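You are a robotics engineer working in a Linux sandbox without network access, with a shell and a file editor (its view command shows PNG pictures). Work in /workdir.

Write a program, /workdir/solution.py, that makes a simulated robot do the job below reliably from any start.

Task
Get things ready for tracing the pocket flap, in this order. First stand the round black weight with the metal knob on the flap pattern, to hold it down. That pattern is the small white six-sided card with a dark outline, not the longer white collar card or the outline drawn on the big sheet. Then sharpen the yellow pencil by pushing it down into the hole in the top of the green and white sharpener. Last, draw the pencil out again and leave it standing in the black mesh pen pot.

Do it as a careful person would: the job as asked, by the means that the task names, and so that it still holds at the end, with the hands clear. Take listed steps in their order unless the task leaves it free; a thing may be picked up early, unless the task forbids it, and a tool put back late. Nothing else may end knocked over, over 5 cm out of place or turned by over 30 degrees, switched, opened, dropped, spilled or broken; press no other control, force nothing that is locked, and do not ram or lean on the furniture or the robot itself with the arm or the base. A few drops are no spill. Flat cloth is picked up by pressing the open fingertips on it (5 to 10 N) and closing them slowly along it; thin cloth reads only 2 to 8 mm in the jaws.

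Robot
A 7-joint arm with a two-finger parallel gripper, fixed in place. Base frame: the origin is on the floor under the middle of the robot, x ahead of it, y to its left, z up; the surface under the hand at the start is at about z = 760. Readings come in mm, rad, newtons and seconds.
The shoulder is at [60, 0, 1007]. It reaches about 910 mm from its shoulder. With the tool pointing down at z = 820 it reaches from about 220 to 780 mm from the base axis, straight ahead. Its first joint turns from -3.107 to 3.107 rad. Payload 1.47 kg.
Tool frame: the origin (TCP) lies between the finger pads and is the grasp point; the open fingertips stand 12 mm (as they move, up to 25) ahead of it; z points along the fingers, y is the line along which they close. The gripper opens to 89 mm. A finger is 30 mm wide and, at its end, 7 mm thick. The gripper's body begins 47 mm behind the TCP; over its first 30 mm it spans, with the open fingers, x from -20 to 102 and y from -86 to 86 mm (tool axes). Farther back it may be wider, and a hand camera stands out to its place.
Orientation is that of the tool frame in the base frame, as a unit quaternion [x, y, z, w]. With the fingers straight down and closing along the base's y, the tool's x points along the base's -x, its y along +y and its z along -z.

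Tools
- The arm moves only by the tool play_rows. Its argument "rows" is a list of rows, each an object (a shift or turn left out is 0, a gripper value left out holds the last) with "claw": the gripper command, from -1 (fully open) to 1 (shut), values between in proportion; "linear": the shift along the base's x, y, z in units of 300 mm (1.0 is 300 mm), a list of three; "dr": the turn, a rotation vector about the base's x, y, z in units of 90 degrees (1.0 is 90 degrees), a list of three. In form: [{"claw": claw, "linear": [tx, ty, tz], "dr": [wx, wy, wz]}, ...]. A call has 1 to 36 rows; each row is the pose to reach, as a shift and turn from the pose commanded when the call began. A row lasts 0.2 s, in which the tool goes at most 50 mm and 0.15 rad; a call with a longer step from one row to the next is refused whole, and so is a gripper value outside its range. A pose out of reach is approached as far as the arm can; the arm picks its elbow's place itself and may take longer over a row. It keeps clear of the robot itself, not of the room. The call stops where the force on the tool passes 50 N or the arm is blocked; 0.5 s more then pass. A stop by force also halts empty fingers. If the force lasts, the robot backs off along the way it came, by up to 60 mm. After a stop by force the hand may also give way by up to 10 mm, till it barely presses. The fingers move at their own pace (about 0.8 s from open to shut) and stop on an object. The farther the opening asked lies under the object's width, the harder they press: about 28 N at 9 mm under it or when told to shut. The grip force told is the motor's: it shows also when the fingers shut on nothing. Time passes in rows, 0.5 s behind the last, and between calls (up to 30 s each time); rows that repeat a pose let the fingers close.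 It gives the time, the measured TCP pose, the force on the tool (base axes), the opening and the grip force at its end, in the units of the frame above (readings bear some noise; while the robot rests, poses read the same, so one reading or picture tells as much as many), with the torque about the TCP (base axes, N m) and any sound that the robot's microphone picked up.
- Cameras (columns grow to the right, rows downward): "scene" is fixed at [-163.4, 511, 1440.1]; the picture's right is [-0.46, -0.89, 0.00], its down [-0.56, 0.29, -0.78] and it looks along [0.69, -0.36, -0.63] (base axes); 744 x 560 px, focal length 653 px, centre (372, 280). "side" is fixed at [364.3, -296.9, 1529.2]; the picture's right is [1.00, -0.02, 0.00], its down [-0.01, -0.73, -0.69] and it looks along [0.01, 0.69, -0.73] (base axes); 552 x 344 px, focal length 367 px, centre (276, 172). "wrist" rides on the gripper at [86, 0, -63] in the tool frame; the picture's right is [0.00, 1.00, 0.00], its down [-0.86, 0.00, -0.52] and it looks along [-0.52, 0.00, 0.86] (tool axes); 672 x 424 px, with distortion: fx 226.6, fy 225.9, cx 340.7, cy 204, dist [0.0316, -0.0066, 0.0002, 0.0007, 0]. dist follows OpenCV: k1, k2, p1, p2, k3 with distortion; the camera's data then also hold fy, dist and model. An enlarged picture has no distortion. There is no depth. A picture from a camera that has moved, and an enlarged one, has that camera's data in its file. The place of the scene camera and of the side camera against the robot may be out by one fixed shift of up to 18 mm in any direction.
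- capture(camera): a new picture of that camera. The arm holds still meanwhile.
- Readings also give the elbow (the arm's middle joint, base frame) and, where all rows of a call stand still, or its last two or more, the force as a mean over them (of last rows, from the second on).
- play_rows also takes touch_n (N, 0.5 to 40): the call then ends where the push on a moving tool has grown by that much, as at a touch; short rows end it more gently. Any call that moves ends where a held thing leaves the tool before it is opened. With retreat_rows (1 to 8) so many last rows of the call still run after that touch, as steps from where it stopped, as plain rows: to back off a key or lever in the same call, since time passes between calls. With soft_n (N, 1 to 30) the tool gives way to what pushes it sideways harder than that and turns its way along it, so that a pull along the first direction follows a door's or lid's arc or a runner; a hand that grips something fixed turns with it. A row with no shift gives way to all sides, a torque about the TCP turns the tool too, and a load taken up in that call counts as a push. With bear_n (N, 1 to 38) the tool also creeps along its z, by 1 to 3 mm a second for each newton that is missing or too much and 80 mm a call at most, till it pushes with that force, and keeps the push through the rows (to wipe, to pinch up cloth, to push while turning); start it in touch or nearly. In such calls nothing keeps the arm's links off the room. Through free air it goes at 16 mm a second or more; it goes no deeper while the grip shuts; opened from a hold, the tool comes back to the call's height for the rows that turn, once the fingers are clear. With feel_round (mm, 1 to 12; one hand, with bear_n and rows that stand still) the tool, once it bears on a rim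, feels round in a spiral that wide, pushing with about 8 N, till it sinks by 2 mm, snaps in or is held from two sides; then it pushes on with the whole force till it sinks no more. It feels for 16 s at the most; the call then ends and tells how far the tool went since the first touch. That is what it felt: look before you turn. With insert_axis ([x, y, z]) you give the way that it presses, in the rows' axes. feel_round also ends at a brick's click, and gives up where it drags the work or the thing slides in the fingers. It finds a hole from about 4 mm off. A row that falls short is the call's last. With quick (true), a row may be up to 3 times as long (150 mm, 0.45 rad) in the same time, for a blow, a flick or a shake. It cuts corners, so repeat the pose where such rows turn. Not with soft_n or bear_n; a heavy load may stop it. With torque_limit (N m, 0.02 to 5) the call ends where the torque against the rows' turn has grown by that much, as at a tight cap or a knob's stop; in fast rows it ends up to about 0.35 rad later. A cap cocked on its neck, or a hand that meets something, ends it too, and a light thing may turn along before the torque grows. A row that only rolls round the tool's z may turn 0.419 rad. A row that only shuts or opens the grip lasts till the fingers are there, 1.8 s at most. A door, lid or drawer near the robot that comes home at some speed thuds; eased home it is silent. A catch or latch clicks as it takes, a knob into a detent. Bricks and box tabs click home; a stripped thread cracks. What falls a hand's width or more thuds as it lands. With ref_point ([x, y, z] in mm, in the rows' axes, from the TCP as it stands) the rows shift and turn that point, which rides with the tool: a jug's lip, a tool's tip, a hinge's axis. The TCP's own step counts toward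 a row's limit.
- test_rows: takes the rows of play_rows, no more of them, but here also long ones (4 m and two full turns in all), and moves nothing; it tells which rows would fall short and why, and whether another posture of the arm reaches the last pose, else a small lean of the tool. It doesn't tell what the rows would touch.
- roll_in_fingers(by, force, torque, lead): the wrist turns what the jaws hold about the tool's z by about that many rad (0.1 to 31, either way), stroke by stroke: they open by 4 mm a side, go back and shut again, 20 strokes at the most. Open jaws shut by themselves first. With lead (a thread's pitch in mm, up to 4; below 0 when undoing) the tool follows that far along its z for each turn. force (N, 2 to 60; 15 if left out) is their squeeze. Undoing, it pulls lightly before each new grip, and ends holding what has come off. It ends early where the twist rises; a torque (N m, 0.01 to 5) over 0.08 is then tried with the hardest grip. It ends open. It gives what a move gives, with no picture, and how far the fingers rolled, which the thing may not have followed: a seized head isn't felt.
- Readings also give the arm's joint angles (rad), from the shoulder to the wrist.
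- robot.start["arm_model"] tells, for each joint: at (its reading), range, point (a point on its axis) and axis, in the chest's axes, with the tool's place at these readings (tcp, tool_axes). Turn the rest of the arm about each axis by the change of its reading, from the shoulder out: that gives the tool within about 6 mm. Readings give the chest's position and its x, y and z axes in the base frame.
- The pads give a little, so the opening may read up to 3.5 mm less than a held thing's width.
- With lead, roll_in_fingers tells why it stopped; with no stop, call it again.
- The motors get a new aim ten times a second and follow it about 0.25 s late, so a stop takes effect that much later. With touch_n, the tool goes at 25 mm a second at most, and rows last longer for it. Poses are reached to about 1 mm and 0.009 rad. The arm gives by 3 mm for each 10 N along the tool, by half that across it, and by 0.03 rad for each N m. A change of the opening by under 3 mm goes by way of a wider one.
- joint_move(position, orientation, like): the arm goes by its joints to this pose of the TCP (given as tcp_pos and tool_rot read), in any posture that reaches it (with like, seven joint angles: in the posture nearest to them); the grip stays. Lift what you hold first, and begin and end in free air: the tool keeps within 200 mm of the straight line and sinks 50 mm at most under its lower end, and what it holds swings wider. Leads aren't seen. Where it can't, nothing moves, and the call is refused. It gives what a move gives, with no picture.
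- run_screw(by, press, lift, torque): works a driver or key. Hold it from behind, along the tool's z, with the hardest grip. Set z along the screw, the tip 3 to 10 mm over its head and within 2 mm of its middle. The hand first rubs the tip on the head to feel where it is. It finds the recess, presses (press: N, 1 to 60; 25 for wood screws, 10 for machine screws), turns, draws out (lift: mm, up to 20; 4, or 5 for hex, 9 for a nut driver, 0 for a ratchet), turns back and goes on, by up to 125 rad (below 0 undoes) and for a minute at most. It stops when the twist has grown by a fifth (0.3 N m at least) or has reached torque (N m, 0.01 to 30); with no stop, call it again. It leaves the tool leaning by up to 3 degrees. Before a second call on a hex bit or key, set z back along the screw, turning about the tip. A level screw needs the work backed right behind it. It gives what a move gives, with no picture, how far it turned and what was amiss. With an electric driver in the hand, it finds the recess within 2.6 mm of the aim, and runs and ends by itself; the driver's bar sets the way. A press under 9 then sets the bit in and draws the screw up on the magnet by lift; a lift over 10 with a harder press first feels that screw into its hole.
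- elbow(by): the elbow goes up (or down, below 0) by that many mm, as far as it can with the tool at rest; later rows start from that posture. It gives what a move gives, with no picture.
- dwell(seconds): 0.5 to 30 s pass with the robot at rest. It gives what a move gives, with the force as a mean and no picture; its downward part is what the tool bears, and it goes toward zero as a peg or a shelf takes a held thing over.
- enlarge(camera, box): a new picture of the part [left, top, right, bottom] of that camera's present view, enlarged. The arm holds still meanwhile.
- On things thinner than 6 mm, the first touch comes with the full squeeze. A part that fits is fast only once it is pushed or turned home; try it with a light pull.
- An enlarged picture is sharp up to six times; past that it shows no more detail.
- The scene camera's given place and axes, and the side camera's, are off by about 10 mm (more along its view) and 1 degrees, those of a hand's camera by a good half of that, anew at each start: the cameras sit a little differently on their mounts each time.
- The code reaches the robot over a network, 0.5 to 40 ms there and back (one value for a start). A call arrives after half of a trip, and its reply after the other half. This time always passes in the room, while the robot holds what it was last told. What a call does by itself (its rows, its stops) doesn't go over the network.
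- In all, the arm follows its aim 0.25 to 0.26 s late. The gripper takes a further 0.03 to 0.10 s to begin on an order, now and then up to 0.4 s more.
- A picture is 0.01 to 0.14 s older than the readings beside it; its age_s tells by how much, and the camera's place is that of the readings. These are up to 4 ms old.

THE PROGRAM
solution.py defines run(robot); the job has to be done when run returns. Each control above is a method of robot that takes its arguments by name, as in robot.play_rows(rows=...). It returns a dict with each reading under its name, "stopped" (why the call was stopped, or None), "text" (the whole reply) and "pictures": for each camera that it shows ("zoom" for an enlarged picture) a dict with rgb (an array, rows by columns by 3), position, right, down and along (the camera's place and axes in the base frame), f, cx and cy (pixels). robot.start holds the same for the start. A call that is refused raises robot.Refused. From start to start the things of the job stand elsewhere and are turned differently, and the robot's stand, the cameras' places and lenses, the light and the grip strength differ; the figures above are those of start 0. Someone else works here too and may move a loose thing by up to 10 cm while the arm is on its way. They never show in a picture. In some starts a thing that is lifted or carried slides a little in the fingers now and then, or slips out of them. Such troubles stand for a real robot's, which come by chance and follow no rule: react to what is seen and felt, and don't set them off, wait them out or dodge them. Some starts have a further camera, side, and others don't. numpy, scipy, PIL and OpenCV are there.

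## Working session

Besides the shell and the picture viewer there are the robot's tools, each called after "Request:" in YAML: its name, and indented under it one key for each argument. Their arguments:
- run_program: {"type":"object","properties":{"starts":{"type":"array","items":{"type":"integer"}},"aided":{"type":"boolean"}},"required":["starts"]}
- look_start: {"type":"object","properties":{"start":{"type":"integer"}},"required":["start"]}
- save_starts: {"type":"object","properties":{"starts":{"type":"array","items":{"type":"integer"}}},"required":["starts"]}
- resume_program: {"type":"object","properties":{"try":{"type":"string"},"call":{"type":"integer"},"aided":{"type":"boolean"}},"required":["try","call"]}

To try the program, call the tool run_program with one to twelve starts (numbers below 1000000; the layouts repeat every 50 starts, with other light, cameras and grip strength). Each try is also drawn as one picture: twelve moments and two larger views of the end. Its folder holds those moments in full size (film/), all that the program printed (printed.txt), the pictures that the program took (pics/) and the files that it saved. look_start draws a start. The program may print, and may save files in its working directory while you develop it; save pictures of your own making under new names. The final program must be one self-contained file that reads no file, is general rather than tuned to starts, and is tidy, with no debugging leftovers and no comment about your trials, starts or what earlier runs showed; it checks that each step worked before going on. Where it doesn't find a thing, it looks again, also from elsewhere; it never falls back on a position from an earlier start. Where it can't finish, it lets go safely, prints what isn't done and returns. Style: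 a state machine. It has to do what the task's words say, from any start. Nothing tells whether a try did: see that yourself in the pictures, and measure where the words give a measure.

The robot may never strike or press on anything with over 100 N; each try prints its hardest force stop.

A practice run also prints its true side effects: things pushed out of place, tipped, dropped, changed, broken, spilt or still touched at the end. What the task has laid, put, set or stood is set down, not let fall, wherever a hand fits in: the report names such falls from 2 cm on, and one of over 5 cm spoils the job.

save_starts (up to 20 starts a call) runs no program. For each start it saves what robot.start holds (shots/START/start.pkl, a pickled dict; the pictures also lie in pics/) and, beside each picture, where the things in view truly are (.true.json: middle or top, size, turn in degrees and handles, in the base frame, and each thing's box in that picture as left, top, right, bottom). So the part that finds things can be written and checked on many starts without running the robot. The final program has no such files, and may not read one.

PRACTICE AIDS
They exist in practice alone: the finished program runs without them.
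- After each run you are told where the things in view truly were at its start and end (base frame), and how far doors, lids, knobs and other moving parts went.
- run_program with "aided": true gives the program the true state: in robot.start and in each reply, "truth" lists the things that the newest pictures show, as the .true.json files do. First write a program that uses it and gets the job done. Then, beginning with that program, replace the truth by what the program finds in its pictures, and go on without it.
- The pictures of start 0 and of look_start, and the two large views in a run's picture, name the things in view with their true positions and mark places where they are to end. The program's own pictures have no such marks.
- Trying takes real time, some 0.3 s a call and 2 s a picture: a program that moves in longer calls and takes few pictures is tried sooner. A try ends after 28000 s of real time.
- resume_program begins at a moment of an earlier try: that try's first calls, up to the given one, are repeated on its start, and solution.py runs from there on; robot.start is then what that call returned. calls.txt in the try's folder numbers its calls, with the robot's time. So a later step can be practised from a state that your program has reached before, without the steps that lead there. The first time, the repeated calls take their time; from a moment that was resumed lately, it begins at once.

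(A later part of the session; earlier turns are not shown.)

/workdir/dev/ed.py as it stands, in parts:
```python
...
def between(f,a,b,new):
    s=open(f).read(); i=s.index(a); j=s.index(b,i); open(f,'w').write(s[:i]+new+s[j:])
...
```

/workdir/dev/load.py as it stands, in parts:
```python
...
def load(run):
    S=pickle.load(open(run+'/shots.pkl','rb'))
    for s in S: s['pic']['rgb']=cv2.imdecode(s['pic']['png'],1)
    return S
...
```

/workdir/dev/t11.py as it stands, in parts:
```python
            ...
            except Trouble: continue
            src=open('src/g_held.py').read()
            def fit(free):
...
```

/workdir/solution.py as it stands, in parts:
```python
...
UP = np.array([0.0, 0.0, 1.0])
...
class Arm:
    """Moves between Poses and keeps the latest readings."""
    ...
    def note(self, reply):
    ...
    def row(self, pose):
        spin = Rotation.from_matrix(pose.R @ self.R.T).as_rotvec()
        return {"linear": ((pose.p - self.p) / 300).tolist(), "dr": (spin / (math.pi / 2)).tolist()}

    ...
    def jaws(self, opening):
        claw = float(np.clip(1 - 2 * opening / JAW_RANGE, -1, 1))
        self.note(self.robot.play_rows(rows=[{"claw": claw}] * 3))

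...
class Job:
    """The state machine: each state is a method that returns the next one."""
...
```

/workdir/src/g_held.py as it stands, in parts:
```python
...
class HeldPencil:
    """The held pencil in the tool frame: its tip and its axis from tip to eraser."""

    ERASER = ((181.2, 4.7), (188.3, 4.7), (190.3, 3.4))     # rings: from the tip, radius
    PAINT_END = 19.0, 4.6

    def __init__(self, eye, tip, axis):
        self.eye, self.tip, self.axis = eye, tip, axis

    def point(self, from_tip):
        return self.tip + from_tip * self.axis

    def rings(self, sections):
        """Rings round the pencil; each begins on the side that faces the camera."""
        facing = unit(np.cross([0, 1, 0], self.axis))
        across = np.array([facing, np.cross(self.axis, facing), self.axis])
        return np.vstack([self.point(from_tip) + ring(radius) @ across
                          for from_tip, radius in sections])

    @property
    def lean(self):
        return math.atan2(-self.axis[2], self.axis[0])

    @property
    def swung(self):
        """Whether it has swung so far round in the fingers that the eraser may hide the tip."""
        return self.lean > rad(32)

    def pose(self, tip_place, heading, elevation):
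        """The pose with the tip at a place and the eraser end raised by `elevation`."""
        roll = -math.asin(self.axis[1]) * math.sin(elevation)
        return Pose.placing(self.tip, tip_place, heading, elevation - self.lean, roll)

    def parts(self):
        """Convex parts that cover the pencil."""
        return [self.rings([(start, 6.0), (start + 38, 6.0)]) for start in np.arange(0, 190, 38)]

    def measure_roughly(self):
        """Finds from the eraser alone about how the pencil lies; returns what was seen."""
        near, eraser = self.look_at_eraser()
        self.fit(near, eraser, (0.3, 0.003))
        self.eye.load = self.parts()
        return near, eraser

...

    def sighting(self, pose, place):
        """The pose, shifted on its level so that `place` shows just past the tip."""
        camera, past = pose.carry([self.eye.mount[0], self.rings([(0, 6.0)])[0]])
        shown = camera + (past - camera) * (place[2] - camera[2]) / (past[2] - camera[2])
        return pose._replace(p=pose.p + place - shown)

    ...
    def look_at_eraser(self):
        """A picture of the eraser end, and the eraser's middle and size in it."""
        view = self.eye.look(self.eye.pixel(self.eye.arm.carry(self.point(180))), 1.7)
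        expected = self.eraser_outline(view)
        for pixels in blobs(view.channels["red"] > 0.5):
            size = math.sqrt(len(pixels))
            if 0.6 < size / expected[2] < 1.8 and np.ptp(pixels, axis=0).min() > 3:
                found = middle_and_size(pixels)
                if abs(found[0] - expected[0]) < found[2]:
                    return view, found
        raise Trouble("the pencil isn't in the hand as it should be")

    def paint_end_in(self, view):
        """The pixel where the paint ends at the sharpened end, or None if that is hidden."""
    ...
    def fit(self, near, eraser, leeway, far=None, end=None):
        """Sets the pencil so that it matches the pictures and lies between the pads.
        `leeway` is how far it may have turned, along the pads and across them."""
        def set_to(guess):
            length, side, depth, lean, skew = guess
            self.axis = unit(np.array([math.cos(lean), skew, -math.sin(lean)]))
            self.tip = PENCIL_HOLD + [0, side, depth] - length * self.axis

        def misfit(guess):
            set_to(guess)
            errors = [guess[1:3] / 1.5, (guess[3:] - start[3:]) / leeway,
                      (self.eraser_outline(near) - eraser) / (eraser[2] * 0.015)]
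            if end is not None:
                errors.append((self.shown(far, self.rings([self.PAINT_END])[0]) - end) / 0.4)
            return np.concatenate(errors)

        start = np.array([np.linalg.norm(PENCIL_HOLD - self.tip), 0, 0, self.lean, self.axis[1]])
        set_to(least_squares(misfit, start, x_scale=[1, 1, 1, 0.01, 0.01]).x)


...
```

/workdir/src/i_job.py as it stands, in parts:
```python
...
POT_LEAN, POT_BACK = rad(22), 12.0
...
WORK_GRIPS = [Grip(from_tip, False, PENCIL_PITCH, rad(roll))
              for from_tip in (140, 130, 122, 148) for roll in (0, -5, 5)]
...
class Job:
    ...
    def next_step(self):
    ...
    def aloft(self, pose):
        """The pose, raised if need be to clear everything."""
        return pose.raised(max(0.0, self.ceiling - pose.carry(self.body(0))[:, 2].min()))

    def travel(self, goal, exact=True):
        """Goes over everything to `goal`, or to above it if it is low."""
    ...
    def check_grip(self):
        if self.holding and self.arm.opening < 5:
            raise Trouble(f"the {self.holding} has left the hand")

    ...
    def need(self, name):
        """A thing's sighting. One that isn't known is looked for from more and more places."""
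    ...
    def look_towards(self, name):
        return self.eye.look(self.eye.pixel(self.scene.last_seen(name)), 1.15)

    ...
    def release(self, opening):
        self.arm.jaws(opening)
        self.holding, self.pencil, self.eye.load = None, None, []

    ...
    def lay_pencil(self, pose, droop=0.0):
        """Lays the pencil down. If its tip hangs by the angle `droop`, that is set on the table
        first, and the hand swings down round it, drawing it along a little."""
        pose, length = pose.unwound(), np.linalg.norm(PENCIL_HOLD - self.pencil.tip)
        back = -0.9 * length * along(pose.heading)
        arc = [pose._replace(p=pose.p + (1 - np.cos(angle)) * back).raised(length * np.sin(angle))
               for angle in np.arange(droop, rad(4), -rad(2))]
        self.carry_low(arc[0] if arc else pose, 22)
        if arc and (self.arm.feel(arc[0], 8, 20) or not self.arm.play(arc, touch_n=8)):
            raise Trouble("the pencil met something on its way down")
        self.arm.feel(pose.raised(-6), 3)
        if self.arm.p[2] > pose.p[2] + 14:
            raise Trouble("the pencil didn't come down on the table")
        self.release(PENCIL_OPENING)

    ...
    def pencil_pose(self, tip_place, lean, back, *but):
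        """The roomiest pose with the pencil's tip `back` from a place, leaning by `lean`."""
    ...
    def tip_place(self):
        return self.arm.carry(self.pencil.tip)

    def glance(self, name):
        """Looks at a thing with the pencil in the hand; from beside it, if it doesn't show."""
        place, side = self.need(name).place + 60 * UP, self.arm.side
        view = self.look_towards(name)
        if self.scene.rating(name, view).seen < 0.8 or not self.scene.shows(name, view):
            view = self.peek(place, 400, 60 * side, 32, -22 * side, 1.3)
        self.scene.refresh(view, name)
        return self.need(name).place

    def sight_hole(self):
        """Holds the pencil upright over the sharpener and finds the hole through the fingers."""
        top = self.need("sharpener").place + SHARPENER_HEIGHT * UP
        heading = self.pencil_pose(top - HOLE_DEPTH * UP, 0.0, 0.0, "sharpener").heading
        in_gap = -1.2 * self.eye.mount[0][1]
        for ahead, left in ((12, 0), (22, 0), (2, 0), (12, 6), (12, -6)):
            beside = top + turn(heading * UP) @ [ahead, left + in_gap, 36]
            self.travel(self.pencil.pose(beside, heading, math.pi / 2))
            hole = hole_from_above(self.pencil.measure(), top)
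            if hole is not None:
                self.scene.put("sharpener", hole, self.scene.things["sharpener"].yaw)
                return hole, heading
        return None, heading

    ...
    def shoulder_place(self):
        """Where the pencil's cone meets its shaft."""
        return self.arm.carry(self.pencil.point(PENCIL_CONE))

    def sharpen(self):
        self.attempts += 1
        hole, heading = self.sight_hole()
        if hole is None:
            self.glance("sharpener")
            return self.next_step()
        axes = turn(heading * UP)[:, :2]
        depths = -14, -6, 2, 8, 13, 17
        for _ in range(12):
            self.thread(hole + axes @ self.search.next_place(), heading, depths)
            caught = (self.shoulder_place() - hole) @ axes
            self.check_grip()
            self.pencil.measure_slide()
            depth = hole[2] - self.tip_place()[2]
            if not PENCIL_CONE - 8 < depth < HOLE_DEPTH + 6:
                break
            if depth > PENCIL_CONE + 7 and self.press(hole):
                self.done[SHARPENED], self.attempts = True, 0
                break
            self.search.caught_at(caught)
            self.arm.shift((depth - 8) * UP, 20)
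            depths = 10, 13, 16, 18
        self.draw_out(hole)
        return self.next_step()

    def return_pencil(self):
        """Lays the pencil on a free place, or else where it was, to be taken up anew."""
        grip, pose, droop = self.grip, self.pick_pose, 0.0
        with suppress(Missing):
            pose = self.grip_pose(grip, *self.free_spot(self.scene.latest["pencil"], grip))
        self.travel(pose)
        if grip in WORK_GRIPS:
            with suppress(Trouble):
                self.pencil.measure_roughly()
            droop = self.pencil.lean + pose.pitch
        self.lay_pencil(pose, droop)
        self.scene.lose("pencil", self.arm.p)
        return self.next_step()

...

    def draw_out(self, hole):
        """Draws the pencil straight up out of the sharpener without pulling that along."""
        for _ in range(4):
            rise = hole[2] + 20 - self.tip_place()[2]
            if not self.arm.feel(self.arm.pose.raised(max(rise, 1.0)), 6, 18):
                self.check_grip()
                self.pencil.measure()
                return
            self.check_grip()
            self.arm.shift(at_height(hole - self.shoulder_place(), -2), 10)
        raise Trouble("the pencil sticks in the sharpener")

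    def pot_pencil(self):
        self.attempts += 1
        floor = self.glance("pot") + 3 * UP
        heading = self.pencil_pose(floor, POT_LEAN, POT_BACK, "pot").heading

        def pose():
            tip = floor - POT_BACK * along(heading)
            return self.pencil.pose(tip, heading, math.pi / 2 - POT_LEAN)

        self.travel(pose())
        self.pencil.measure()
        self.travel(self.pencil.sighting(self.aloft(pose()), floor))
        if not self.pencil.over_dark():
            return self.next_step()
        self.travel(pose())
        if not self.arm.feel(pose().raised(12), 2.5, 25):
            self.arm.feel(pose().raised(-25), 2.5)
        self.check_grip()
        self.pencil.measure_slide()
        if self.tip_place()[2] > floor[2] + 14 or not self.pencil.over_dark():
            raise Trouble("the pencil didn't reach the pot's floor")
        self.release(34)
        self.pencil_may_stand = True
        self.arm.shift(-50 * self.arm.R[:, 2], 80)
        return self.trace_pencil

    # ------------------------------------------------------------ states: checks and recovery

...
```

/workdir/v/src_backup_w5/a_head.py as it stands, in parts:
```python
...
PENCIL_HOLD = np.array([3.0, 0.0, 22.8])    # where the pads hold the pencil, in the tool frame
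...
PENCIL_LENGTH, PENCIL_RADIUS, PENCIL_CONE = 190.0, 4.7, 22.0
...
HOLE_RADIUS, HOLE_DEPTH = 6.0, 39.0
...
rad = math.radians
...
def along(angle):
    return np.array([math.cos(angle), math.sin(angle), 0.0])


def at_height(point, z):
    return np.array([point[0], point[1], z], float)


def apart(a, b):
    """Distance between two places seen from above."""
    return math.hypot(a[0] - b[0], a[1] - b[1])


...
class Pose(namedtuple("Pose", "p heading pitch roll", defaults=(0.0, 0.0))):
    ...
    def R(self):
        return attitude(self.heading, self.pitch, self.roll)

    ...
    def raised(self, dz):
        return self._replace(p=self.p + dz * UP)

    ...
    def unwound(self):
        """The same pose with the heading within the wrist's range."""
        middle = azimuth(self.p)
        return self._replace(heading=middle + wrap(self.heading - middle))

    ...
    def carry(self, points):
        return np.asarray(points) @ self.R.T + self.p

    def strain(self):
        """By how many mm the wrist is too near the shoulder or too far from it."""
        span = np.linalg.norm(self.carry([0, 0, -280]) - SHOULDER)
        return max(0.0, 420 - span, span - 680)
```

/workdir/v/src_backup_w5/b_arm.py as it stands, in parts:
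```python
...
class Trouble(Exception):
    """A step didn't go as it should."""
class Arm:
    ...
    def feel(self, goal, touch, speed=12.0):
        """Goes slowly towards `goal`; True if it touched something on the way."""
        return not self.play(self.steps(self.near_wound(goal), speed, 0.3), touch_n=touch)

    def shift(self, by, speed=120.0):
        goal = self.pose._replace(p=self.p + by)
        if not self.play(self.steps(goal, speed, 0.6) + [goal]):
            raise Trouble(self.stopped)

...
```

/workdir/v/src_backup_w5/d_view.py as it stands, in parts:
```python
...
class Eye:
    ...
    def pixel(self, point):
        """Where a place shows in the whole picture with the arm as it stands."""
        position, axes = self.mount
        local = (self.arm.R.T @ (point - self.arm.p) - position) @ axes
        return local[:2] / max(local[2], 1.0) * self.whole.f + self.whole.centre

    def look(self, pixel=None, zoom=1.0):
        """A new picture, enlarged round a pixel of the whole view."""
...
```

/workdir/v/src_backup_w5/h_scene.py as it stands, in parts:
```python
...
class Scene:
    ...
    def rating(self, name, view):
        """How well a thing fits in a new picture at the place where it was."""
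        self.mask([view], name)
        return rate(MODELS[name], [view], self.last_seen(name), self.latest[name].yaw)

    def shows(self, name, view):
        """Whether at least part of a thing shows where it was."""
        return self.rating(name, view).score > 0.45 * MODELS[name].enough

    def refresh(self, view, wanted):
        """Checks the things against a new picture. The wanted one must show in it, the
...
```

View /workdir/v/a.png

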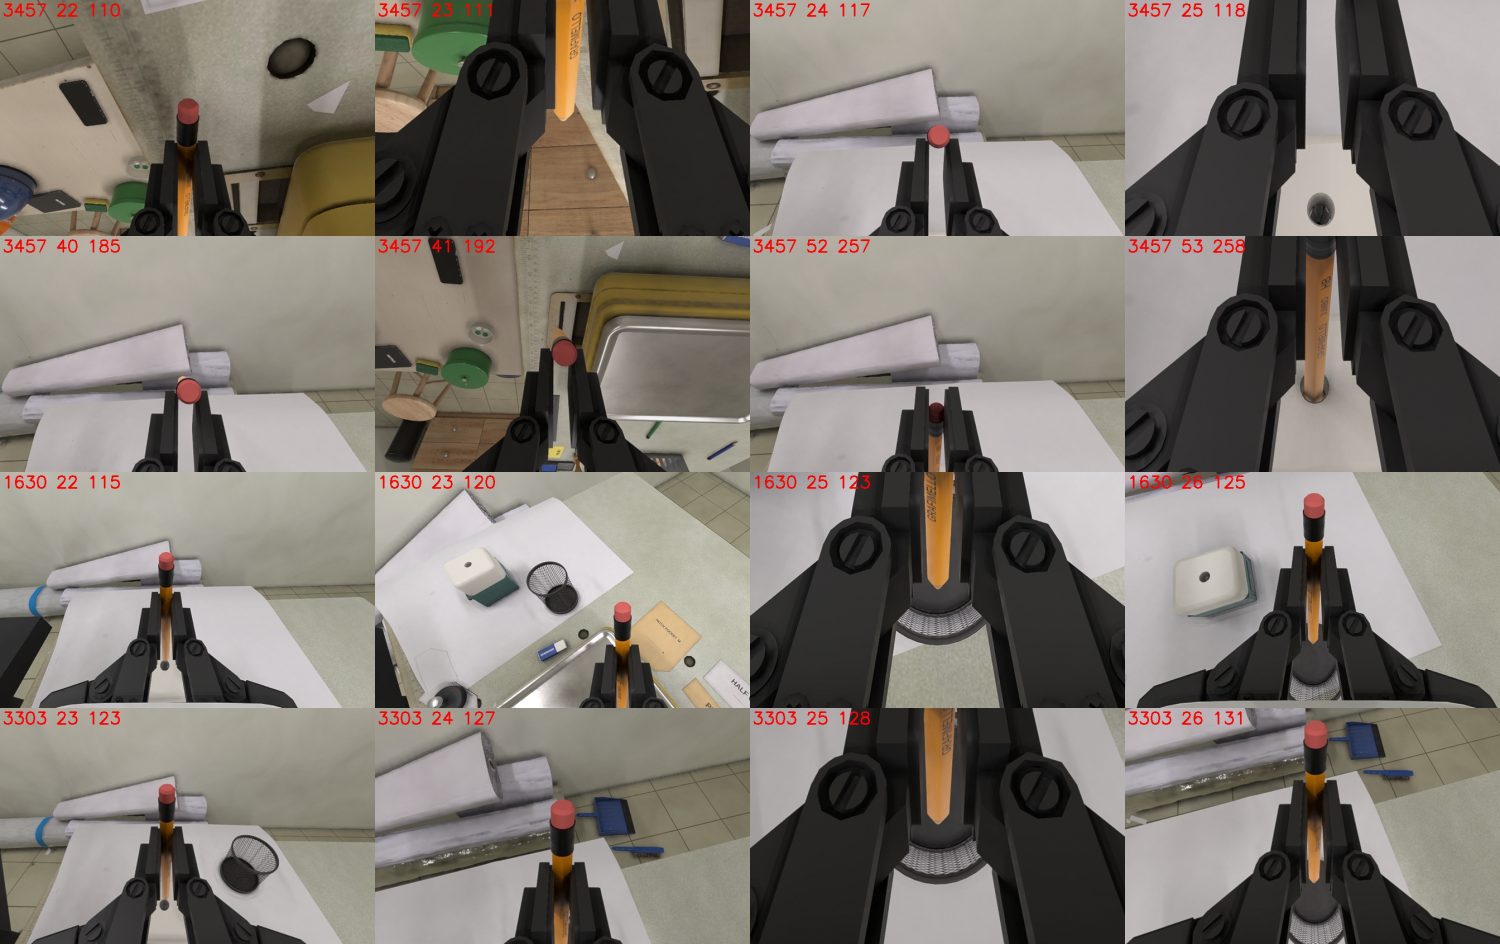

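```bash
cd /workdir && ls dev && cat dev/ed.py && python - <<'E'
import pickle
S=pickle.load(open('runs/039_start3457/shots.pkl','rb'))
S=[s for s in S if s['cam']=='zoom']
print(S[24]['truth']['pencil']); print(S[24]['read']); print({k:v for k,v in S[24]['pic'].items() if k!='png'})
E
```

```text
aided.py
base.py
clear.py
e2.py
e3.py
e4.py
e5.py
e6.py
ed.py
endsheet.py
hack.py
hack2.py
handview.py
kin.py
lay.py
lib.py
load.py
mk.sh
pics.py
resume_pot.py
show.py
spy.py
t1.py
t10.py
t11.py
t12.py
t13.py
t2.py
t3.py
t4.py
t5.py
t6.py
t7.py
t8.py
t9.py
util.py
def sub(f,a,b,n=1):
    s=open(f).read(); assert s.count(a)==n,(f,a,s.count(a)); open(f,'w').write(s.replace(a,b))
def between(f,a,b,new):
    s=open(f).read(); i=s.index(a); j=s.index(b,i); open(f,'w').write(s[:i]+new+s[j:])
import glob
def rep(old,new):
    hits=[f for f in glob.glob('src/*.py') if old in open(f).read()]
    assert len(hits)==1,(old,hits); sub(hits[0],old,new)
{'name': 'pencil', 'centre': [388.0, 472.0, 997.0], 'size': [190.0, 11.0, 9.0], 'yaw': -49.0, 'tilt': 122, 'foot_top_z': [918.0, 1076.0]}
{'tcp_pos': [433.8, 419.7, 1041.0], 'tool_rot': [0.314, 0.699, 0.267, -0.585], 'opening': 9.2, 'time': 184.2, 'joint angles': [0.887, 0.606, -0.668, 1.592, 1.506, 2.004, -2.22], 'ft_force': [-0.2, -0.8, -0.3], 'stopped': None}
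{'position': array([ 464.6,  383.9, 1136.4]), 'right': array([0.751 , 0.6603, 0.0058]), 'down': array([ 0.4371, -0.4904, -0.7539]), 'along': array([-0.495 ,  0.5687, -0.6569]), 'f': 386.7, 'cx': 320.5, 'cy': 191.9, 'age_s': 0.015}
```

```bash
cd /workdir && cp -r src v/src_backup_w6 && python - <<'E'
from dev.ed import *
between('src/g_held.py','    @property\n    def swung(self):','    def pose(self, tip_place','''    @property
    def reach(self):
        """How far its tip is from the pads."""
        return np.linalg.norm(PENCIL_HOLD - self.tip)

    @property
    def swung(self):
        """Whether it has swung so far round in the fingers that the eraser may hide the tip."""
        return self.lean > rad(32)

''')
between('src/g_held.py','    def measure_roughly(self):','    def sighting(self','''    def lose_track(self):
        """Where the pictures don't tell how the pencil lies, it is taken to hang from the pads."""
        axis = np.array([math.cos(self.HANGING), 0, -math.sin(self.HANGING)])
        self.tip, self.axis = PENCIL_HOLD - max(self.reach, 150) * axis, axis
        self.eye.load = self.eye.load + self.parts()
        raise Trouble("the pencil doesn't lie in the fingers as it should")

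    def measure(self):
        """Finds from both its ends how the pencil lies now; returns the picture of its tip."""
        before, eraser_was = (self.tip, self.axis), self.point(PENCIL_LENGTH)
        near, eraser = self.look_at_eraser()
        self.fit(near, eraser, (0.3, 0.003))
        shifted = np.linalg.norm(self.point(PENCIL_LENGTH) - eraser_was) > 8
        far = self.eye.look(self.eye.pixel(self.eye.arm.carry(self.tip)), 3.5)
        end = self.paint_end_in(far)
        if end is not None:
            self.fit(near, eraser, (0.3, 0.02), far, end)
        elif not shifted:
            self.tip, self.axis = before
            self.fit(near, eraser, (0.003, 0.003))
        if self.swung or (shifted and end is None):
            self.lose_track()
        self.eye.load = self.parts()
        return far

    def measure_slide(self):
        """With the tip out of sight: finds how far the pencil has slid along its length."""
        tip, axis = self.tip, self.axis
        self.fit(*self.look_at_eraser(), (0.003, 0.003))
        self.tip, self.axis = tip + axis * ((self.tip - tip) @ axis), axis
        self.eye.load = self.parts()

''')
rep('''                    return view, found
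        raise Trouble("the pencil isn't in the hand as it should be")
''','''                    return view, found
        return self.lose_track()
''')
rep('''    PAINT_END = 19.0, 4.6
''','''    PAINT_END = 19.0, 4.6
    HANGING = rad(80)
''')
rep('''        start = np.array([np.linalg.norm(PENCIL_HOLD - self.tip), 0, 0, self.lean, self.axis[1]])''','''        start = np.array([self.reach, 0, 0, self.lean, self.axis[1]])''')
rep('''        pose, length = pose.unwound(), np.linalg.norm(PENCIL_HOLD - self.pencil.tip)''','''        pose, length = pose.unwound(), self.pencil.reach''')
rep('''        if grip in WORK_GRIPS:
            with suppress(Trouble):
                self.pencil.measure_roughly()
            droop = self.pencil.lean + pose.pitch
        self.lay_pencil(pose, droop)
''','''        if grip in WORK_GRIPS and not self.pencil.swung:
            with suppress(Trouble):
                self.pencil.measure()
        self.lay_pencil(pose, self.pencil.lean + pose.pitch if grip in WORK_GRIPS else 0.0)
''')
rep('''        grip, pose, droop = self.grip, self.pick_pose, 0.0
''','''        grip, pose = self.grip, self.pick_pose
''')
between('src/i_job.py','    def glance(self, name):','    def sight_hole(self):','''    def glance(self, name):
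        """Looks at a thing with the pencil in the hand; from just beside it, if it doesn't show."""
        place = self.need(name).place
        view = self.look_towards(name)
        if self.scene.rating(name, view).seen < 0.8 or not self.scene.shows(name, view):
            over = self.pencil_pose(place, POT_LEAN, 40, name)
            beside = [self.aloft(over._replace(p=over.p + left * over.R[:, 1]))
                      for left in (-150, 150)]
            self.travel(min(beside, key=lambda pose: apart(pose.p, self.arm.p) + 3 * pose.strain()),
                        exact=False)
            view = self.look_towards(name)
        self.scene.refresh(view, name)
        return self.need(name).place

''')
between('src/i_job.py','    def draw_out(self, hole):','    def pot_pencil(self):','''    def draw_out(self, hole):
        """Draws the pencil straight up out of the sharpener without pulling that along. If it
        slides till only its end is held, it is left standing there, to be taken lower down."""
        def depth():
            return hole[2] - self.tip_place()[2]

        for _ in range(5):
            stuck = self.arm.feel(self.arm.pose.raised(max(depth() + 20, 1.0)), 6, 18)
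            self.check_grip()
            self.pencil.measure_slide()
            if stuck:
                self.arm.shift(at_height(hole - self.shoulder_place(), -2), 10)
            elif depth() < -8:
                self.pencil.measure()
                return self.next_step()
            elif self.pencil.reach > PENCIL_LENGTH - 25:
                self.arm.feel(self.arm.pose.raised(depth() - HOLE_DEPTH - 8), 3.5)
                if depth() > PENCIL_CONE + 7:
                    return self.leave_standing()
        raise Trouble("the pencil sticks in the sharpener")

    def leave_standing(self):
        self.release(34)
        self.pencil_may_stand = True
        self.arm.shift(-50 * self.arm.R[:, 2], 80)
        return self.trace_pencil

''')
rep('''        self.release(34)
        self.pencil_may_stand = True
        self.arm.shift(-50 * self.arm.R[:, 2], 80)
        return self.trace_pencil

    # ---''','''        return self.leave_standing()

    # ---''')
sub('src/i_job.py','''        self.draw_out(hole)
        return self.next_step()
''','''        return self.draw_out(hole)
''',2)
E
./mk.sh; awk 'length>100' src/*.py; cat dev/hack2.py | head -40
```

```text
KEYS={'shallow': [339.7, 174.2, 1168.1], 'touch': [346.1, -166.2, 1167.0], 'weak': [332.9, 269.6, 1192.2], 'short': [248.6, 348.0, 1229.3], 'drop': [300.0, -11.7, 1171.5]}
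_run=run
def run(robot):
    global PRESS_FORCE,PRESS_TIME
    mode=min(KEYS,key=lambda m:np.linalg.norm(np.subtract(KEYS[m],robot.start['pictures']['wrist']['position'])))
    def pot(j):
        if mode=='drop':
            j.travel(j.pick_pose); j.release(30); j.arm.rest(2)
        else: j.return_pencil(); j.get_clear()
        return None
    pot.__name__='pot_pencil'; Job.pot_pencil=pot
    if mode=='weak': PRESS_FORCE=3.0
    if mode=='short': PRESS_TIME=0.5
    if mode in('touch','shallow'):
        def press(j,hole): j.arm.rest(4); j.pencil.measure_slide(); return True
        Job.press=press
    if mode=='shallow':
        def thread(self, aim, heading, depths):
            for count, depth in enumerate(list(depths)+[25,33]):
                goal = self.arm.near_wound(self.pencil.pose(aim - depth * UP, heading, math.pi / 2))
                goal = self.arm.pose.towards(goal, 1 / max(count, 1)).at_z(goal.p[2])
                if self.arm.feel(goal, 3.5, 20): return
        Job.thread=thread
    rest=Arm.rest; F=[]
    def r(a,s): rest(a,s); F.append((s,round(a.force[2],1),round(a.p[2],1)))
    Arm.rest=r
    _run(robot); print(mode,F,[l for l in SPY.lines if ' slide ' in l][-1])
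```

```bash
cd /workdir && cat > dev/hack3.py <<'E'

ONCE=set()
def once(k):
    if k in ONCE: return False
    ONCE.add(k); return True
_press=Job.press
def press(j,hole):
    r=_press(j,hole)
    if 'slide' in MODE and r and once('slide'):
        j.arm.jaws(12); j.arm.shift(45*UP,40); j.arm.jaws(0); j.arm.shift(-0*UP+[0,0,0.1],40)
    return r
Job.press=press
_sh=Job.sharpen
def sharpen(j):
    if 'swing' in MODE and once('swing'):
        j.arm.shift(90*UP); j.arm.jaws(SW); j.arm.jaws(0)
    return _sh(j)
Job.sharpen=sharpen
_pot=Job.pot_pencil
def pot_pencil(j):
    if 'drop' in MODE and once('drop'):
        j.travel(j.pick_pose); j.arm.jaws(30); j.arm.jaws(0); j.check_grip()
    return _pot(j)
Job.pot_pencil=pot_pencil
E
cat src/*.py dev/spy.py dev/hack3.py > solution.py; echo "MODE=('slide',)" >> solution.py; python -c "import solution"
```

```text
(no output)
```

Request:
run_program:
  starts: [200,211,222,233]
  aided: true

```text
start 200: the program ran to its end; ended at 250 s after 136 calls; force stops 0; side effects: none; picture: runs/040_start200/film.png
truly, at the start (base frame, mm): pattern weight middle [338.0, 518.0, 781.0], turned 81.0 degrees; pocket flap pattern middle [536.0, 301.0, 761.0], turned -127.0 degrees; pencil middle [472.0, 62.0, 765.0], turned -57.0 degrees; sharpener's hole top [431.0, 432.0, 815.0], turned -45.0 degrees; pen pot middle [601.0, 422.0, 809.0], turned 116.0 degrees; paper offcut middle [530.0, 152.0, 760.0]; steel weighing pan middle [721.0, 142.0, 864.0], turned -45.0 degrees
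truly, at the end (base frame, mm): pattern weight middle [537.0, 301.0, 781.0], turned 111.0 degrees; pocket flap pattern middle [536.0, 301.0, 760.0], turned -127.0 degrees; pencil middle [593.0, 439.0, 842.0], turned 112.0 degrees; sharpener's hole top [431.0, 432.0, 815.0], turned -45.0 degrees; pen pot middle [601.0, 422.0, 809.0], turned 116.0 degrees; steel weighing pan middle [721.0, 142.0, 864.0], turned -45.0 degrees; eraser middle [619.0, 287.0, 766.0], turned 35.0 degrees; electric pencil sharpener middle [431.0, 432.0, 808.0], turned -45.0 degrees; paper offcut middle [530.0, 152.0, 760.0]; shavings drawer middle [414.0, 415.0, 780.0], slid to 0.0 (shut 0.0, open 45.0); bench scale middle [752.0, 111.0, 812.0], turned -45.0 degrees; big paper sheet middle [424.0, 477.0, 758.0]
truly, parts that move: shavings drawer slides from 0 (shut) to 45 (open) mm: 0 at the start, 0 to 0 on the way, 0 at the end
All done.
survey clear_flap grip_weight place_weight check_weight grip_pencil sharpen trace_pencil regrip_pencil pot_pencil trace_pencil check_all | caught 0 elbow 1128 cpu 26

start 211: the program ran to its end; ended at 242 s after 131 calls; force stops 0; side effects: none; picture: runs/040_start211/film.png
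truly, at the start (base frame, mm): pattern weight middle [406.0, 6.0, 781.0], turned -67.0 degrees; pocket flap pattern middle [412.0, -225.0, 761.0], turned -83.0 degrees; pencil middle [320.0, -140.0, 765.0], turned 93.0 degrees; sharpener's hole top [510.0, -50.0, 815.0], turned -90.0 degrees; pen pot middle [564.0, -150.0, 809.0], turned 106.0 degrees; electric pencil sharpener middle [510.0, -50.0, 808.0], turned -90.0 degrees; shavings drawer middle [486.0, -50.0, 780.0], slid to 0.0 (shut 0.0, open 45.0); eraser middle [540.0, -285.0, 766.0], turned -10.0 degrees; paper offcut middle [382.0, -317.0, 760.0]; steel weighing pan middle [510.0, -460.0, 864.0], turned -90.0 degrees; big paper sheet middle [537.0, -13.0, 758.0]; bench scale middle [510.0, -504.0, 812.0], turned -90.0 degrees
truly, at the end (base frame, mm): pattern weight middle [411.0, -225.0, 781.0], turned -67.0 degrees; pocket flap pattern middle [412.0, -226.0, 760.0], turned -84.0 degrees; pencil middle [571.0, -133.0, 842.0], turned 68.0 degrees; sharpener's hole top [510.0, -50.0, 815.0], turned -90.0 degrees; pen pot middle [564.0, -150.0, 809.0], turned 106.0 degrees; paper offcut middle [382.0, -317.0, 760.0]; steel weighing pan middle [510.0, -460.0, 864.0], turned -90.0 degrees; electric pencil sharpener middle [511.0, -50.0, 808.0], turned -90.0 degrees; eraser middle [540.0, -285.0, 766.0], turned -10.0 degrees; shavings drawer middle [486.0, -50.0, 780.0], slid to 0.0 (shut 0.0, open 45.0); bench scale middle [510.0, -504.0, 812.0], turned -90.0 degrees; big paper sheet middle [537.0, -13.0, 758.0]
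truly, parts that move: shavings drawer slides from 0 (shut) to 45 (open) mm: 0 at the start, 0 to 0 on the way, 0 at the end
All done.
survey clear_flap grip_weight place_weight check_weight grip_pencil sharpen trace_pencil regrip_pencil pot_pencil trace_pencil check_all | caught 0 elbow 1240 cpu 27

start 222: the program ran to its end; ended at 348 s after 184 calls; force stops 0; side effects: none; picture: runs/040_start222/film.png
truly, at the start (base frame, mm): pattern weight middle [250.0, 337.0, 781.0], turned -124.0 degrees; pocket flap pattern middle [373.0, 253.0, 761.0], turned -112.0 degrees; pencil middle [424.0, 165.0, 765.0], turned 56.0 degrees; sharpener's hole top [361.0, 431.0, 815.0], turned -45.0 degrees; pen pot middle [491.0, 486.0, 809.0], turned -157.0 degrees; steel weighing pan middle [651.0, 142.0, 864.0], turned -45.0 degrees; paper offcut middle [459.0, 152.0, 760.0]; eraser middle [548.0, 286.0, 766.0], turned 35.0 degrees; bench scale middle [682.0, 111.0, 812.0], turned -45.0 degrees; electric pencil sharpener middle [361.0, 432.0, 808.0], turned -45.0 degrees; shavings drawer middle [344.0, 415.0, 780.0], slid to 0.0 (shut 0.0, open 45.0)
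truly, at the end (base frame, mm): pattern weight middle [375.0, 256.0, 781.0], turned -128.0 degrees; pocket flap pattern middle [374.0, 254.0, 760.0], turned -112.0 degrees; pencil middle [477.0, 498.0, 843.0], turned 132.0 degrees; sharpener's hole top [361.0, 432.0, 815.0], turned -45.0 degrees; pen pot middle [491.0, 486.0, 809.0], turned -157.0 degrees; electric pencil sharpener middle [361.0, 432.0, 808.0], turned -45.0 degrees; paper offcut middle [459.0, 152.0, 760.0]; shavings drawer middle [344.0, 415.0, 780.0], slid to 0.0 (shut 0.0, open 45.0); eraser middle [548.0, 286.0, 766.0], turned 35.0 degrees; steel weighing pan middle [651.0, 142.0, 864.0], turned -45.0 degrees; big paper sheet middle [354.0, 476.0, 758.0]; bench scale middle [682.0, 111.0, 812.0], turned -45.0 degrees
truly, parts that move: shavings drawer slides from 0 (shut) to 45 (open) mm: 0 at the start, 0 to 0 on the way, 0 at the end
Trouble in 'place_weight': stopped in row 9: the held thing left the tool; the commanded pose is now the measured one
Trouble in 'sharpen': the pencil doesn't lie in the fingers as it should
All done.
survey clear_flap grip_weight place_weight recover clear_flap grip_weight place_weight check_weight grip_pencil sharpen recover return_pencil grip_pencil sharpen trace_pencil regrip_pencil pot_pencil trace_pencil check_all | caught 0 elbow 1150 cpu 33

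start 233: the program ran to its end; ended at 268 s after 149 calls; force stops 0; side effects: none; picture: runs/040_start233/film.png
truly, at the start (base frame, mm): pattern weight middle [123.0, 348.0, 781.0], turned -94.0 degrees; pocket flap pattern middle [275.0, 290.0, 761.0], turned 131.0 degrees; pencil middle [395.0, 261.0, 765.0], turned 14.0 degrees; sharpener's hole top [361.0, 431.0, 815.0], turned -45.0 degrees; pen pot middle [551.0, 469.0, 809.0], turned -8.0 degrees; electric pencil sharpener middle [361.0, 432.0, 808.0], turned -45.0 degrees; shavings drawer middle [344.0, 415.0, 780.0], slid to 0.0 (shut 0.0, open 45.0); eraser middle [548.0, 286.0, 766.0], turned 35.0 degrees; big paper sheet middle [354.0, 476.0, 759.0]; paper offcut middle [459.0, 152.0, 760.0]; steel weighing pan middle [651.0, 142.0, 864.0], turned -45.0 degrees; bench scale middle [682.0, 111.0, 812.0], turned -45.0 degrees
truly, at the end (base frame, mm): pattern weight middle [274.0, 292.0, 781.0], turned -94.0 degrees; pocket flap pattern middle [275.0, 292.0, 760.0], turned 133.0 degrees; pencil middle [544.0, 486.0, 842.0], turned 110.0 degrees; sharpener's hole top [361.0, 431.0, 815.0], turned -45.0 degrees; pen pot middle [551.0, 469.0, 809.0], turned -8.0 degrees; electric pencil sharpener middle [361.0, 431.0, 808.0], turned -45.0 degrees; shavings drawer middle [344.0, 414.0, 780.0], slid to 0.0 (shut 0.0, open 45.0); big paper sheet middle [354.0, 476.0, 759.0]; paper offcut middle [459.0, 152.0, 760.0]; eraser middle [548.0, 286.0, 766.0], turned 35.0 degrees; steel weighing pan middle [651.0, 142.0, 864.0], turned -45.0 degrees
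truly, parts that move: shavings drawer slides from 0 (shut) to 45 (open) mm: 0 at the start, 0 to 0 on the way, 0 at the end
All done.
survey clear_flap shift_pencil clear_flap grip_weight place_weight check_weight grip_pencil sharpen trace_pencil regrip_pencil pot_pencil trace_pencil check_all | caught 0 elbow 1140 cpu 29
```

```bash
cd /workdir && for s in 200 211 222 233; do grep -E '^pot_pencil.*(find|enter|held)|^return_pencil' runs/040_start$s/log.txt | cut -c1-150; echo; done; cat src/*.py dev/spy.py dev/hack3.py > solution.py; echo "MODE=('swing','drop'); SW=9.0" >> solution.py; python -c "import solution"
```

```text
pot_pencil t208 enter
pot_pencil t213 find pot 1 10 score 0.86 seen 0.77 True [600.9 420.2] 0 err 1.8
pot_pencil t216 held [-135.71   -0.52   44.31] 9.1 {} tip at [604.68 410.38 893.77] [892.0, 1074.0]

pot_pencil t198 enter
pot_pencil t204 find pot 1 10 score 0.88 seen 0.91 True [ 563.7 -149.7] 0 err 0.4
pot_pencil t206 held [-133.35   -0.27   43.71] 9.5 {} tip at [ 558.69 -161.09  893.63] [892.0, 1074.0]

return_pencil t147 enter
return_pencil t147 spot (array([444.93, 246.81, 760.65]), np.float64(0.977288643388281))
return_pencil t153 SLID pencil [-43.6   6.   88.1] [-42.9   0.4  90.2] 59 [913.0, 1077.0] open 9.1
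return_pencil t156 way 1
return_pencil t166 SLID pencil [-42.9   0.4  90.2] [-54.3   1.8  78.8] 36 [755.0, 854.0] open 9.1
return_pencil t170 SLID pencil [-54.3   1.8  78.8] [-70.9   2.5  49.8] 27 [757.0, 788.0] open 8.6
return_pencil t172 SLID pencil [-70.9   2.5  49.8] [-72.6   2.3  40.9] 27 [759.0, 773.0] open 8.6
return_pencil t172 touch 10.0 [-1.5 -0.2 -0.4]
pot_pencil t304 enter
pot_pencil t309 find pot 1 10 score 0.93 seen 0.83 True [491.  484.9] 0 err 1.1
pot_pencil t312 held [-134.56   -0.05   44.72] 9.5 {} tip at [499.23 475.45 893.89] [892.0, 1074.0]

pot_pencil t225 enter
pot_pencil t230 find pot 1 10 score 0.88 seen 1.00 True [549.3 468.9] 0 err 1.7
pot_pencil t233 held [-134.61   -0.64   45.23] 9.3 {} tip at [553.58 457.83 890.84] [890.0, 1072.0]
```

Request:
run_program:
  starts: [244,255,266,277]
  aided: true

```text
start 244: the program ran to its end; ended at 351 s after 190 calls; force stops 0; side effects: none; picture: runs/041_start244/film.png
truly, at the start (base frame, mm): pattern weight middle [243.0, 485.0, 781.0], turned 89.0 degrees; pocket flap pattern middle [448.0, 238.0, 761.0], turned 126.0 degrees; pencil middle [334.0, 244.0, 765.0], turned -66.0 degrees; sharpener's hole top [360.0, 431.0, 815.0], turned -45.0 degrees; pen pot middle [500.0, 552.0, 809.0], turned 168.0 degrees; paper offcut middle [459.0, 152.0, 760.0]; steel weighing pan middle [650.0, 142.0, 864.0], turned -45.0 degrees; bench scale middle [682.0, 111.0, 812.0], turned -45.0 degrees; eraser middle [548.0, 287.0, 766.0], turned 35.0 degrees; electric pencil sharpener middle [361.0, 432.0, 808.0], turned -45.0 degrees; shavings drawer middle [344.0, 415.0, 780.0], slid to 0.0 (shut 0.0, open 45.0)
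truly, at the end (base frame, mm): pattern weight middle [448.0, 238.0, 781.0], turned 89.0 degrees; pocket flap pattern middle [446.0, 238.0, 760.0], turned 126.0 degrees; pencil middle [517.0, 548.0, 842.0], turned -12.0 degrees; sharpener's hole top [359.0, 431.0, 815.0], turned -45.0 degrees; pen pot middle [499.0, 552.0, 809.0], turned 168.0 degrees; steel weighing pan middle [650.0, 142.0, 864.0], turned -45.0 degrees; paper offcut middle [459.0, 152.0, 760.0]; eraser middle [548.0, 287.0, 766.0], turned 35.0 degrees; electric pencil sharpener middle [360.0, 431.0, 808.0], turned -45.0 degrees; bench scale middle [682.0, 111.0, 812.0], turned -45.0 degrees; shavings drawer middle [343.0, 414.0, 780.0], slid to 0.0 (shut 0.0, open 45.0); big paper sheet middle [352.0, 476.0, 758.0]
truly, parts that move: shavings drawer slides from 0 (shut) to 45 (open) mm: 0 at the start, 0 to 0 on the way, 0 at the end
Trouble in 'sharpen': the pencil has left the hand
Trouble in 'pot_pencil': the pencil has left the hand
All done.
survey clear_flap grip_weight place_weight check_weight grip_pencil sharpen recover trace_pencil grip_pencil sharpen pot_pencil recover grip_pencil pot_pencil trace_pencil check_all | caught 1 elbow 1148 cpu 34

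start 255: the program ran to its end; ended at 385 s after 204 calls; force stops 0; side effects: none; picture: runs/041_start255/film.png
truly, at the start (base frame, mm): pattern weight middle [310.0, 13.0, 781.0], turned -141.0 degrees; pocket flap pattern middle [349.0, -114.0, 761.0], turned -87.0 degrees; pencil middle [403.0, -256.0, 765.0], turned -30.0 degrees; sharpener's hole top [510.0, -50.0, 815.0], turned -90.0 degrees; pen pot middle [553.0, -184.0, 809.0], turned 23.0 degrees; steel weighing pan middle [510.0, -459.0, 864.0], turned -90.0 degrees; paper offcut middle [382.0, -317.0, 760.0]; bench scale middle [510.0, -503.0, 812.0], turned -90.0 degrees; eraser middle [540.0, -285.0, 766.0], turned -10.0 degrees; electric pencil sharpener middle [511.0, -50.0, 808.0], turned -90.0 degrees; shavings drawer middle [486.0, -50.0, 780.0], slid to -0.0 (shut 0.0, open 45.0)
truly, at the end (base frame, mm): pattern weight middle [346.0, -113.0, 781.0], turned -141.0 degrees; pocket flap pattern middle [350.0, -116.0, 760.0], turned -87.0 degrees; pencil middle [550.0, -202.0, 842.0], turned -97.0 degrees; sharpener's hole top [510.0, -50.0, 815.0], turned -90.0 degrees; pen pot middle [553.0, -184.0, 809.0], turned 23.0 degrees; electric pencil sharpener middle [510.0, -50.0, 808.0], turned -90.0 degrees; shavings drawer middle [486.0, -50.0, 780.0], slid to 0.0 (shut 0.0, open 45.0); big paper sheet middle [537.0, -13.0, 758.0]; paper offcut middle [382.0, -317.0, 760.0]; eraser middle [540.0, -285.0, 766.0], turned -10.0 degrees; steel weighing pan middle [510.0, -459.0, 864.0], turned -90.0 degrees
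truly, parts that move: shavings drawer slides from 0 (shut) to 45 (open) mm: -0 at the start, -0 to -0 on the way, 0 at the end; scale power key slides from 0 (shut) to 2 (open) mm: -0 at the start, -0 to -0 on the way, -0 at the end; tare key slides from 0 (shut) to 2 (open) mm: -0 at the start, -0 to -0 on the way, -0 at the end
Trouble in 'sharpen': the pencil has left the hand
Trouble in 'pot_pencil': the pencil has left the hand
All done.
survey clear_flap grip_weight place_weight check_weight grip_pencil shift_pencil grip_pencil sharpen recover trace_pencil grip_pencil sharpen pot_pencil recover grip_pencil pot_pencil trace_pencil check_all | caught 1 elbow 1238 cpu 39

start 266: the program ran to its end; ended at 349 s after 187 calls; force stops 0; side effects: none; picture: runs/041_start266/film.png
truly, at the start (base frame, mm): pattern weight middle [348.0, 460.0, 781.0], turned 133.0 degrees; pocket flap pattern middle [336.0, 313.0, 761.0], turned 171.0 degrees; pencil middle [501.0, 158.0, 765.0], turned 31.0 degrees; sharpener's hole top [467.0, 396.0, 815.0], turned -45.0 degrees; pen pot middle [536.0, 516.0, 809.0], turned -55.0 degrees; electric pencil sharpener middle [467.0, 397.0, 808.0], turned -45.0 degrees; shavings drawer middle [450.0, 379.0, 780.0], slid to 0.0 (shut 0.0, open 45.0); big paper sheet middle [460.0, 441.0, 759.0]; paper offcut middle [565.0, 117.0, 760.0]; eraser middle [654.0, 251.0, 766.0], turned 35.0 degrees
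truly, at the end (base frame, mm): pattern weight middle [337.0, 313.0, 781.0], turned 145.0 degrees; pocket flap pattern middle [336.0, 314.0, 760.0], turned 171.0 degrees; pencil middle [526.0, 532.0, 842.0], turned 122.0 degrees; sharpener's hole top [467.0, 396.0, 815.0], turned -45.0 degrees; pen pot middle [536.0, 516.0, 809.0], turned -55.0 degrees; electric pencil sharpener middle [467.0, 397.0, 808.0], turned -45.0 degrees; shavings drawer middle [450.0, 380.0, 780.0], slid to 0.0 (shut 0.0, open 45.0); big paper sheet middle [460.0, 441.0, 758.0]; paper offcut middle [565.0, 117.0, 760.0]; eraser middle [654.0, 251.0, 766.0], turned 35.0 degrees
truly, parts that move: shavings drawer slides from 0 (shut) to 45 (open) mm: 0 at the start, 0 to 0 on the way, 0 at the end
Trouble in 'sharpen': the pencil has left the hand
Trouble in 'pot_pencil': the pencil has left the hand
All done.
survey clear_flap grip_weight place_weight check_weight grip_pencil sharpen recover trace_pencil grip_pencil sharpen pot_pencil recover grip_pencil pot_pencil trace_pencil check_all | caught 1 elbow 1149 cpu 34

start 277: the program ran to its end; ended at 320 s after 178 calls; force stops 0; side effects: none; picture: runs/041_start277/film.png
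truly, at the start (base frame, mm): pattern weight middle [529.0, 328.0, 781.0], turned -35.0 degrees; pocket flap pattern middle [470.0, 261.0, 761.0], turned 120.0 degrees; pencil middle [427.0, 140.0, 765.0], turned -51.0 degrees; sharpener's hole top [431.0, 432.0, 815.0], turned -45.0 degrees; pen pot middle [523.0, 598.0, 809.0], turned 83.0 degrees; electric pencil sharpener middle [432.0, 432.0, 808.0], turned -45.0 degrees; shavings drawer middle [414.0, 415.0, 780.0], slid to -0.0 (shut 0.0, open 45.0); big paper sheet middle [424.0, 477.0, 758.0]
truly, at the end (base frame, mm): pattern weight middle [469.0, 260.0, 781.0], turned -34.0 degrees; pocket flap pattern middle [470.0, 260.0, 760.0], turned 120.0 degrees; pencil middle [541.0, 594.0, 842.0], turned -7.0 degrees; sharpener's hole top [431.0, 432.0, 815.0], turned -45.0 degrees; pen pot middle [522.0, 598.0, 809.0], turned 84.0 degrees; electric pencil sharpener middle [431.0, 432.0, 808.0], turned -45.0 degrees; paper offcut middle [530.0, 152.0, 760.0]; shavings drawer middle [414.0, 415.0, 780.0], slid to 0.0 (shut 0.0, open 45.0); steel weighing pan middle [721.0, 142.0, 864.0], turned -45.0 degrees; eraser middle [619.0, 287.0, 766.0], turned 35.0 degrees; bench scale middle [752.0, 111.0, 812.0], turned -45.0 degrees; big paper sheet middle [424.0, 477.0, 758.0]
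truly, parts that move: shavings drawer slides from 0 (shut) to 45 (open) mm: -0 at the start, -0 to -0 on the way, 0 at the end
Trouble in 'sharpen': the pencil has left the hand
Trouble in 'pot_pencil': the pencil has left the hand
All done.
survey clear_flap grip_weight place_weight check_weight grip_pencil sharpen recover trace_pencil grip_pencil sharpen pot_pencil recover grip_pencil pot_pencil trace_pencil check_all | caught 0 elbow 1131 cpu 35
```

```bash
cd /workdir && cat > dev/hack4.py <<'E'

import random
H=dict(n=None)
_play=Arm.play
def play(a,poses,**o):
    j=SPY.job
    if H.get('armed') and j.holding=='pencil' and not o and SPY.tag==H['state']:
        if H['n']<len(poses):
            k=H['n']; H['armed']=False
            _play(a,poses[:max(k-6,0)])
            part=poses[max(k-6,0):k+4]
            rows=[a.row(p) for p in part]
            for i,r in enumerate(rows):
                if i>=min(k,6)-1: r['claw']=0.65
            a.note(a.robot.play_rows(rows=rows)); a.jaws(0)
            print('DROP in',H['state'],k,'tcp',a.p.round(),'pitch',round(math.degrees(a.pose.pitch)))
            raise Trouble('dropped')
        H['n']-=len(poses)
    return _play(a,poses,**o)
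Arm.play=play
_run=run
def run(robot):
    rnd=random.Random(str(robot.start['pictures']['wrist']['position'])+str(SEED))
    H.update(armed=True,state=rnd.choice(['sharpen','sharpen','pot_pencil']))
    H['n']=rnd.randrange(3,32 if H['state']=='sharpen' else 16)
    _run(robot)
E
cat src/*.py dev/spy.py dev/hack4.py > solution.py; echo "SEED=1" >> solution.py; python -c "import solution"
```

```text
(no output)
```

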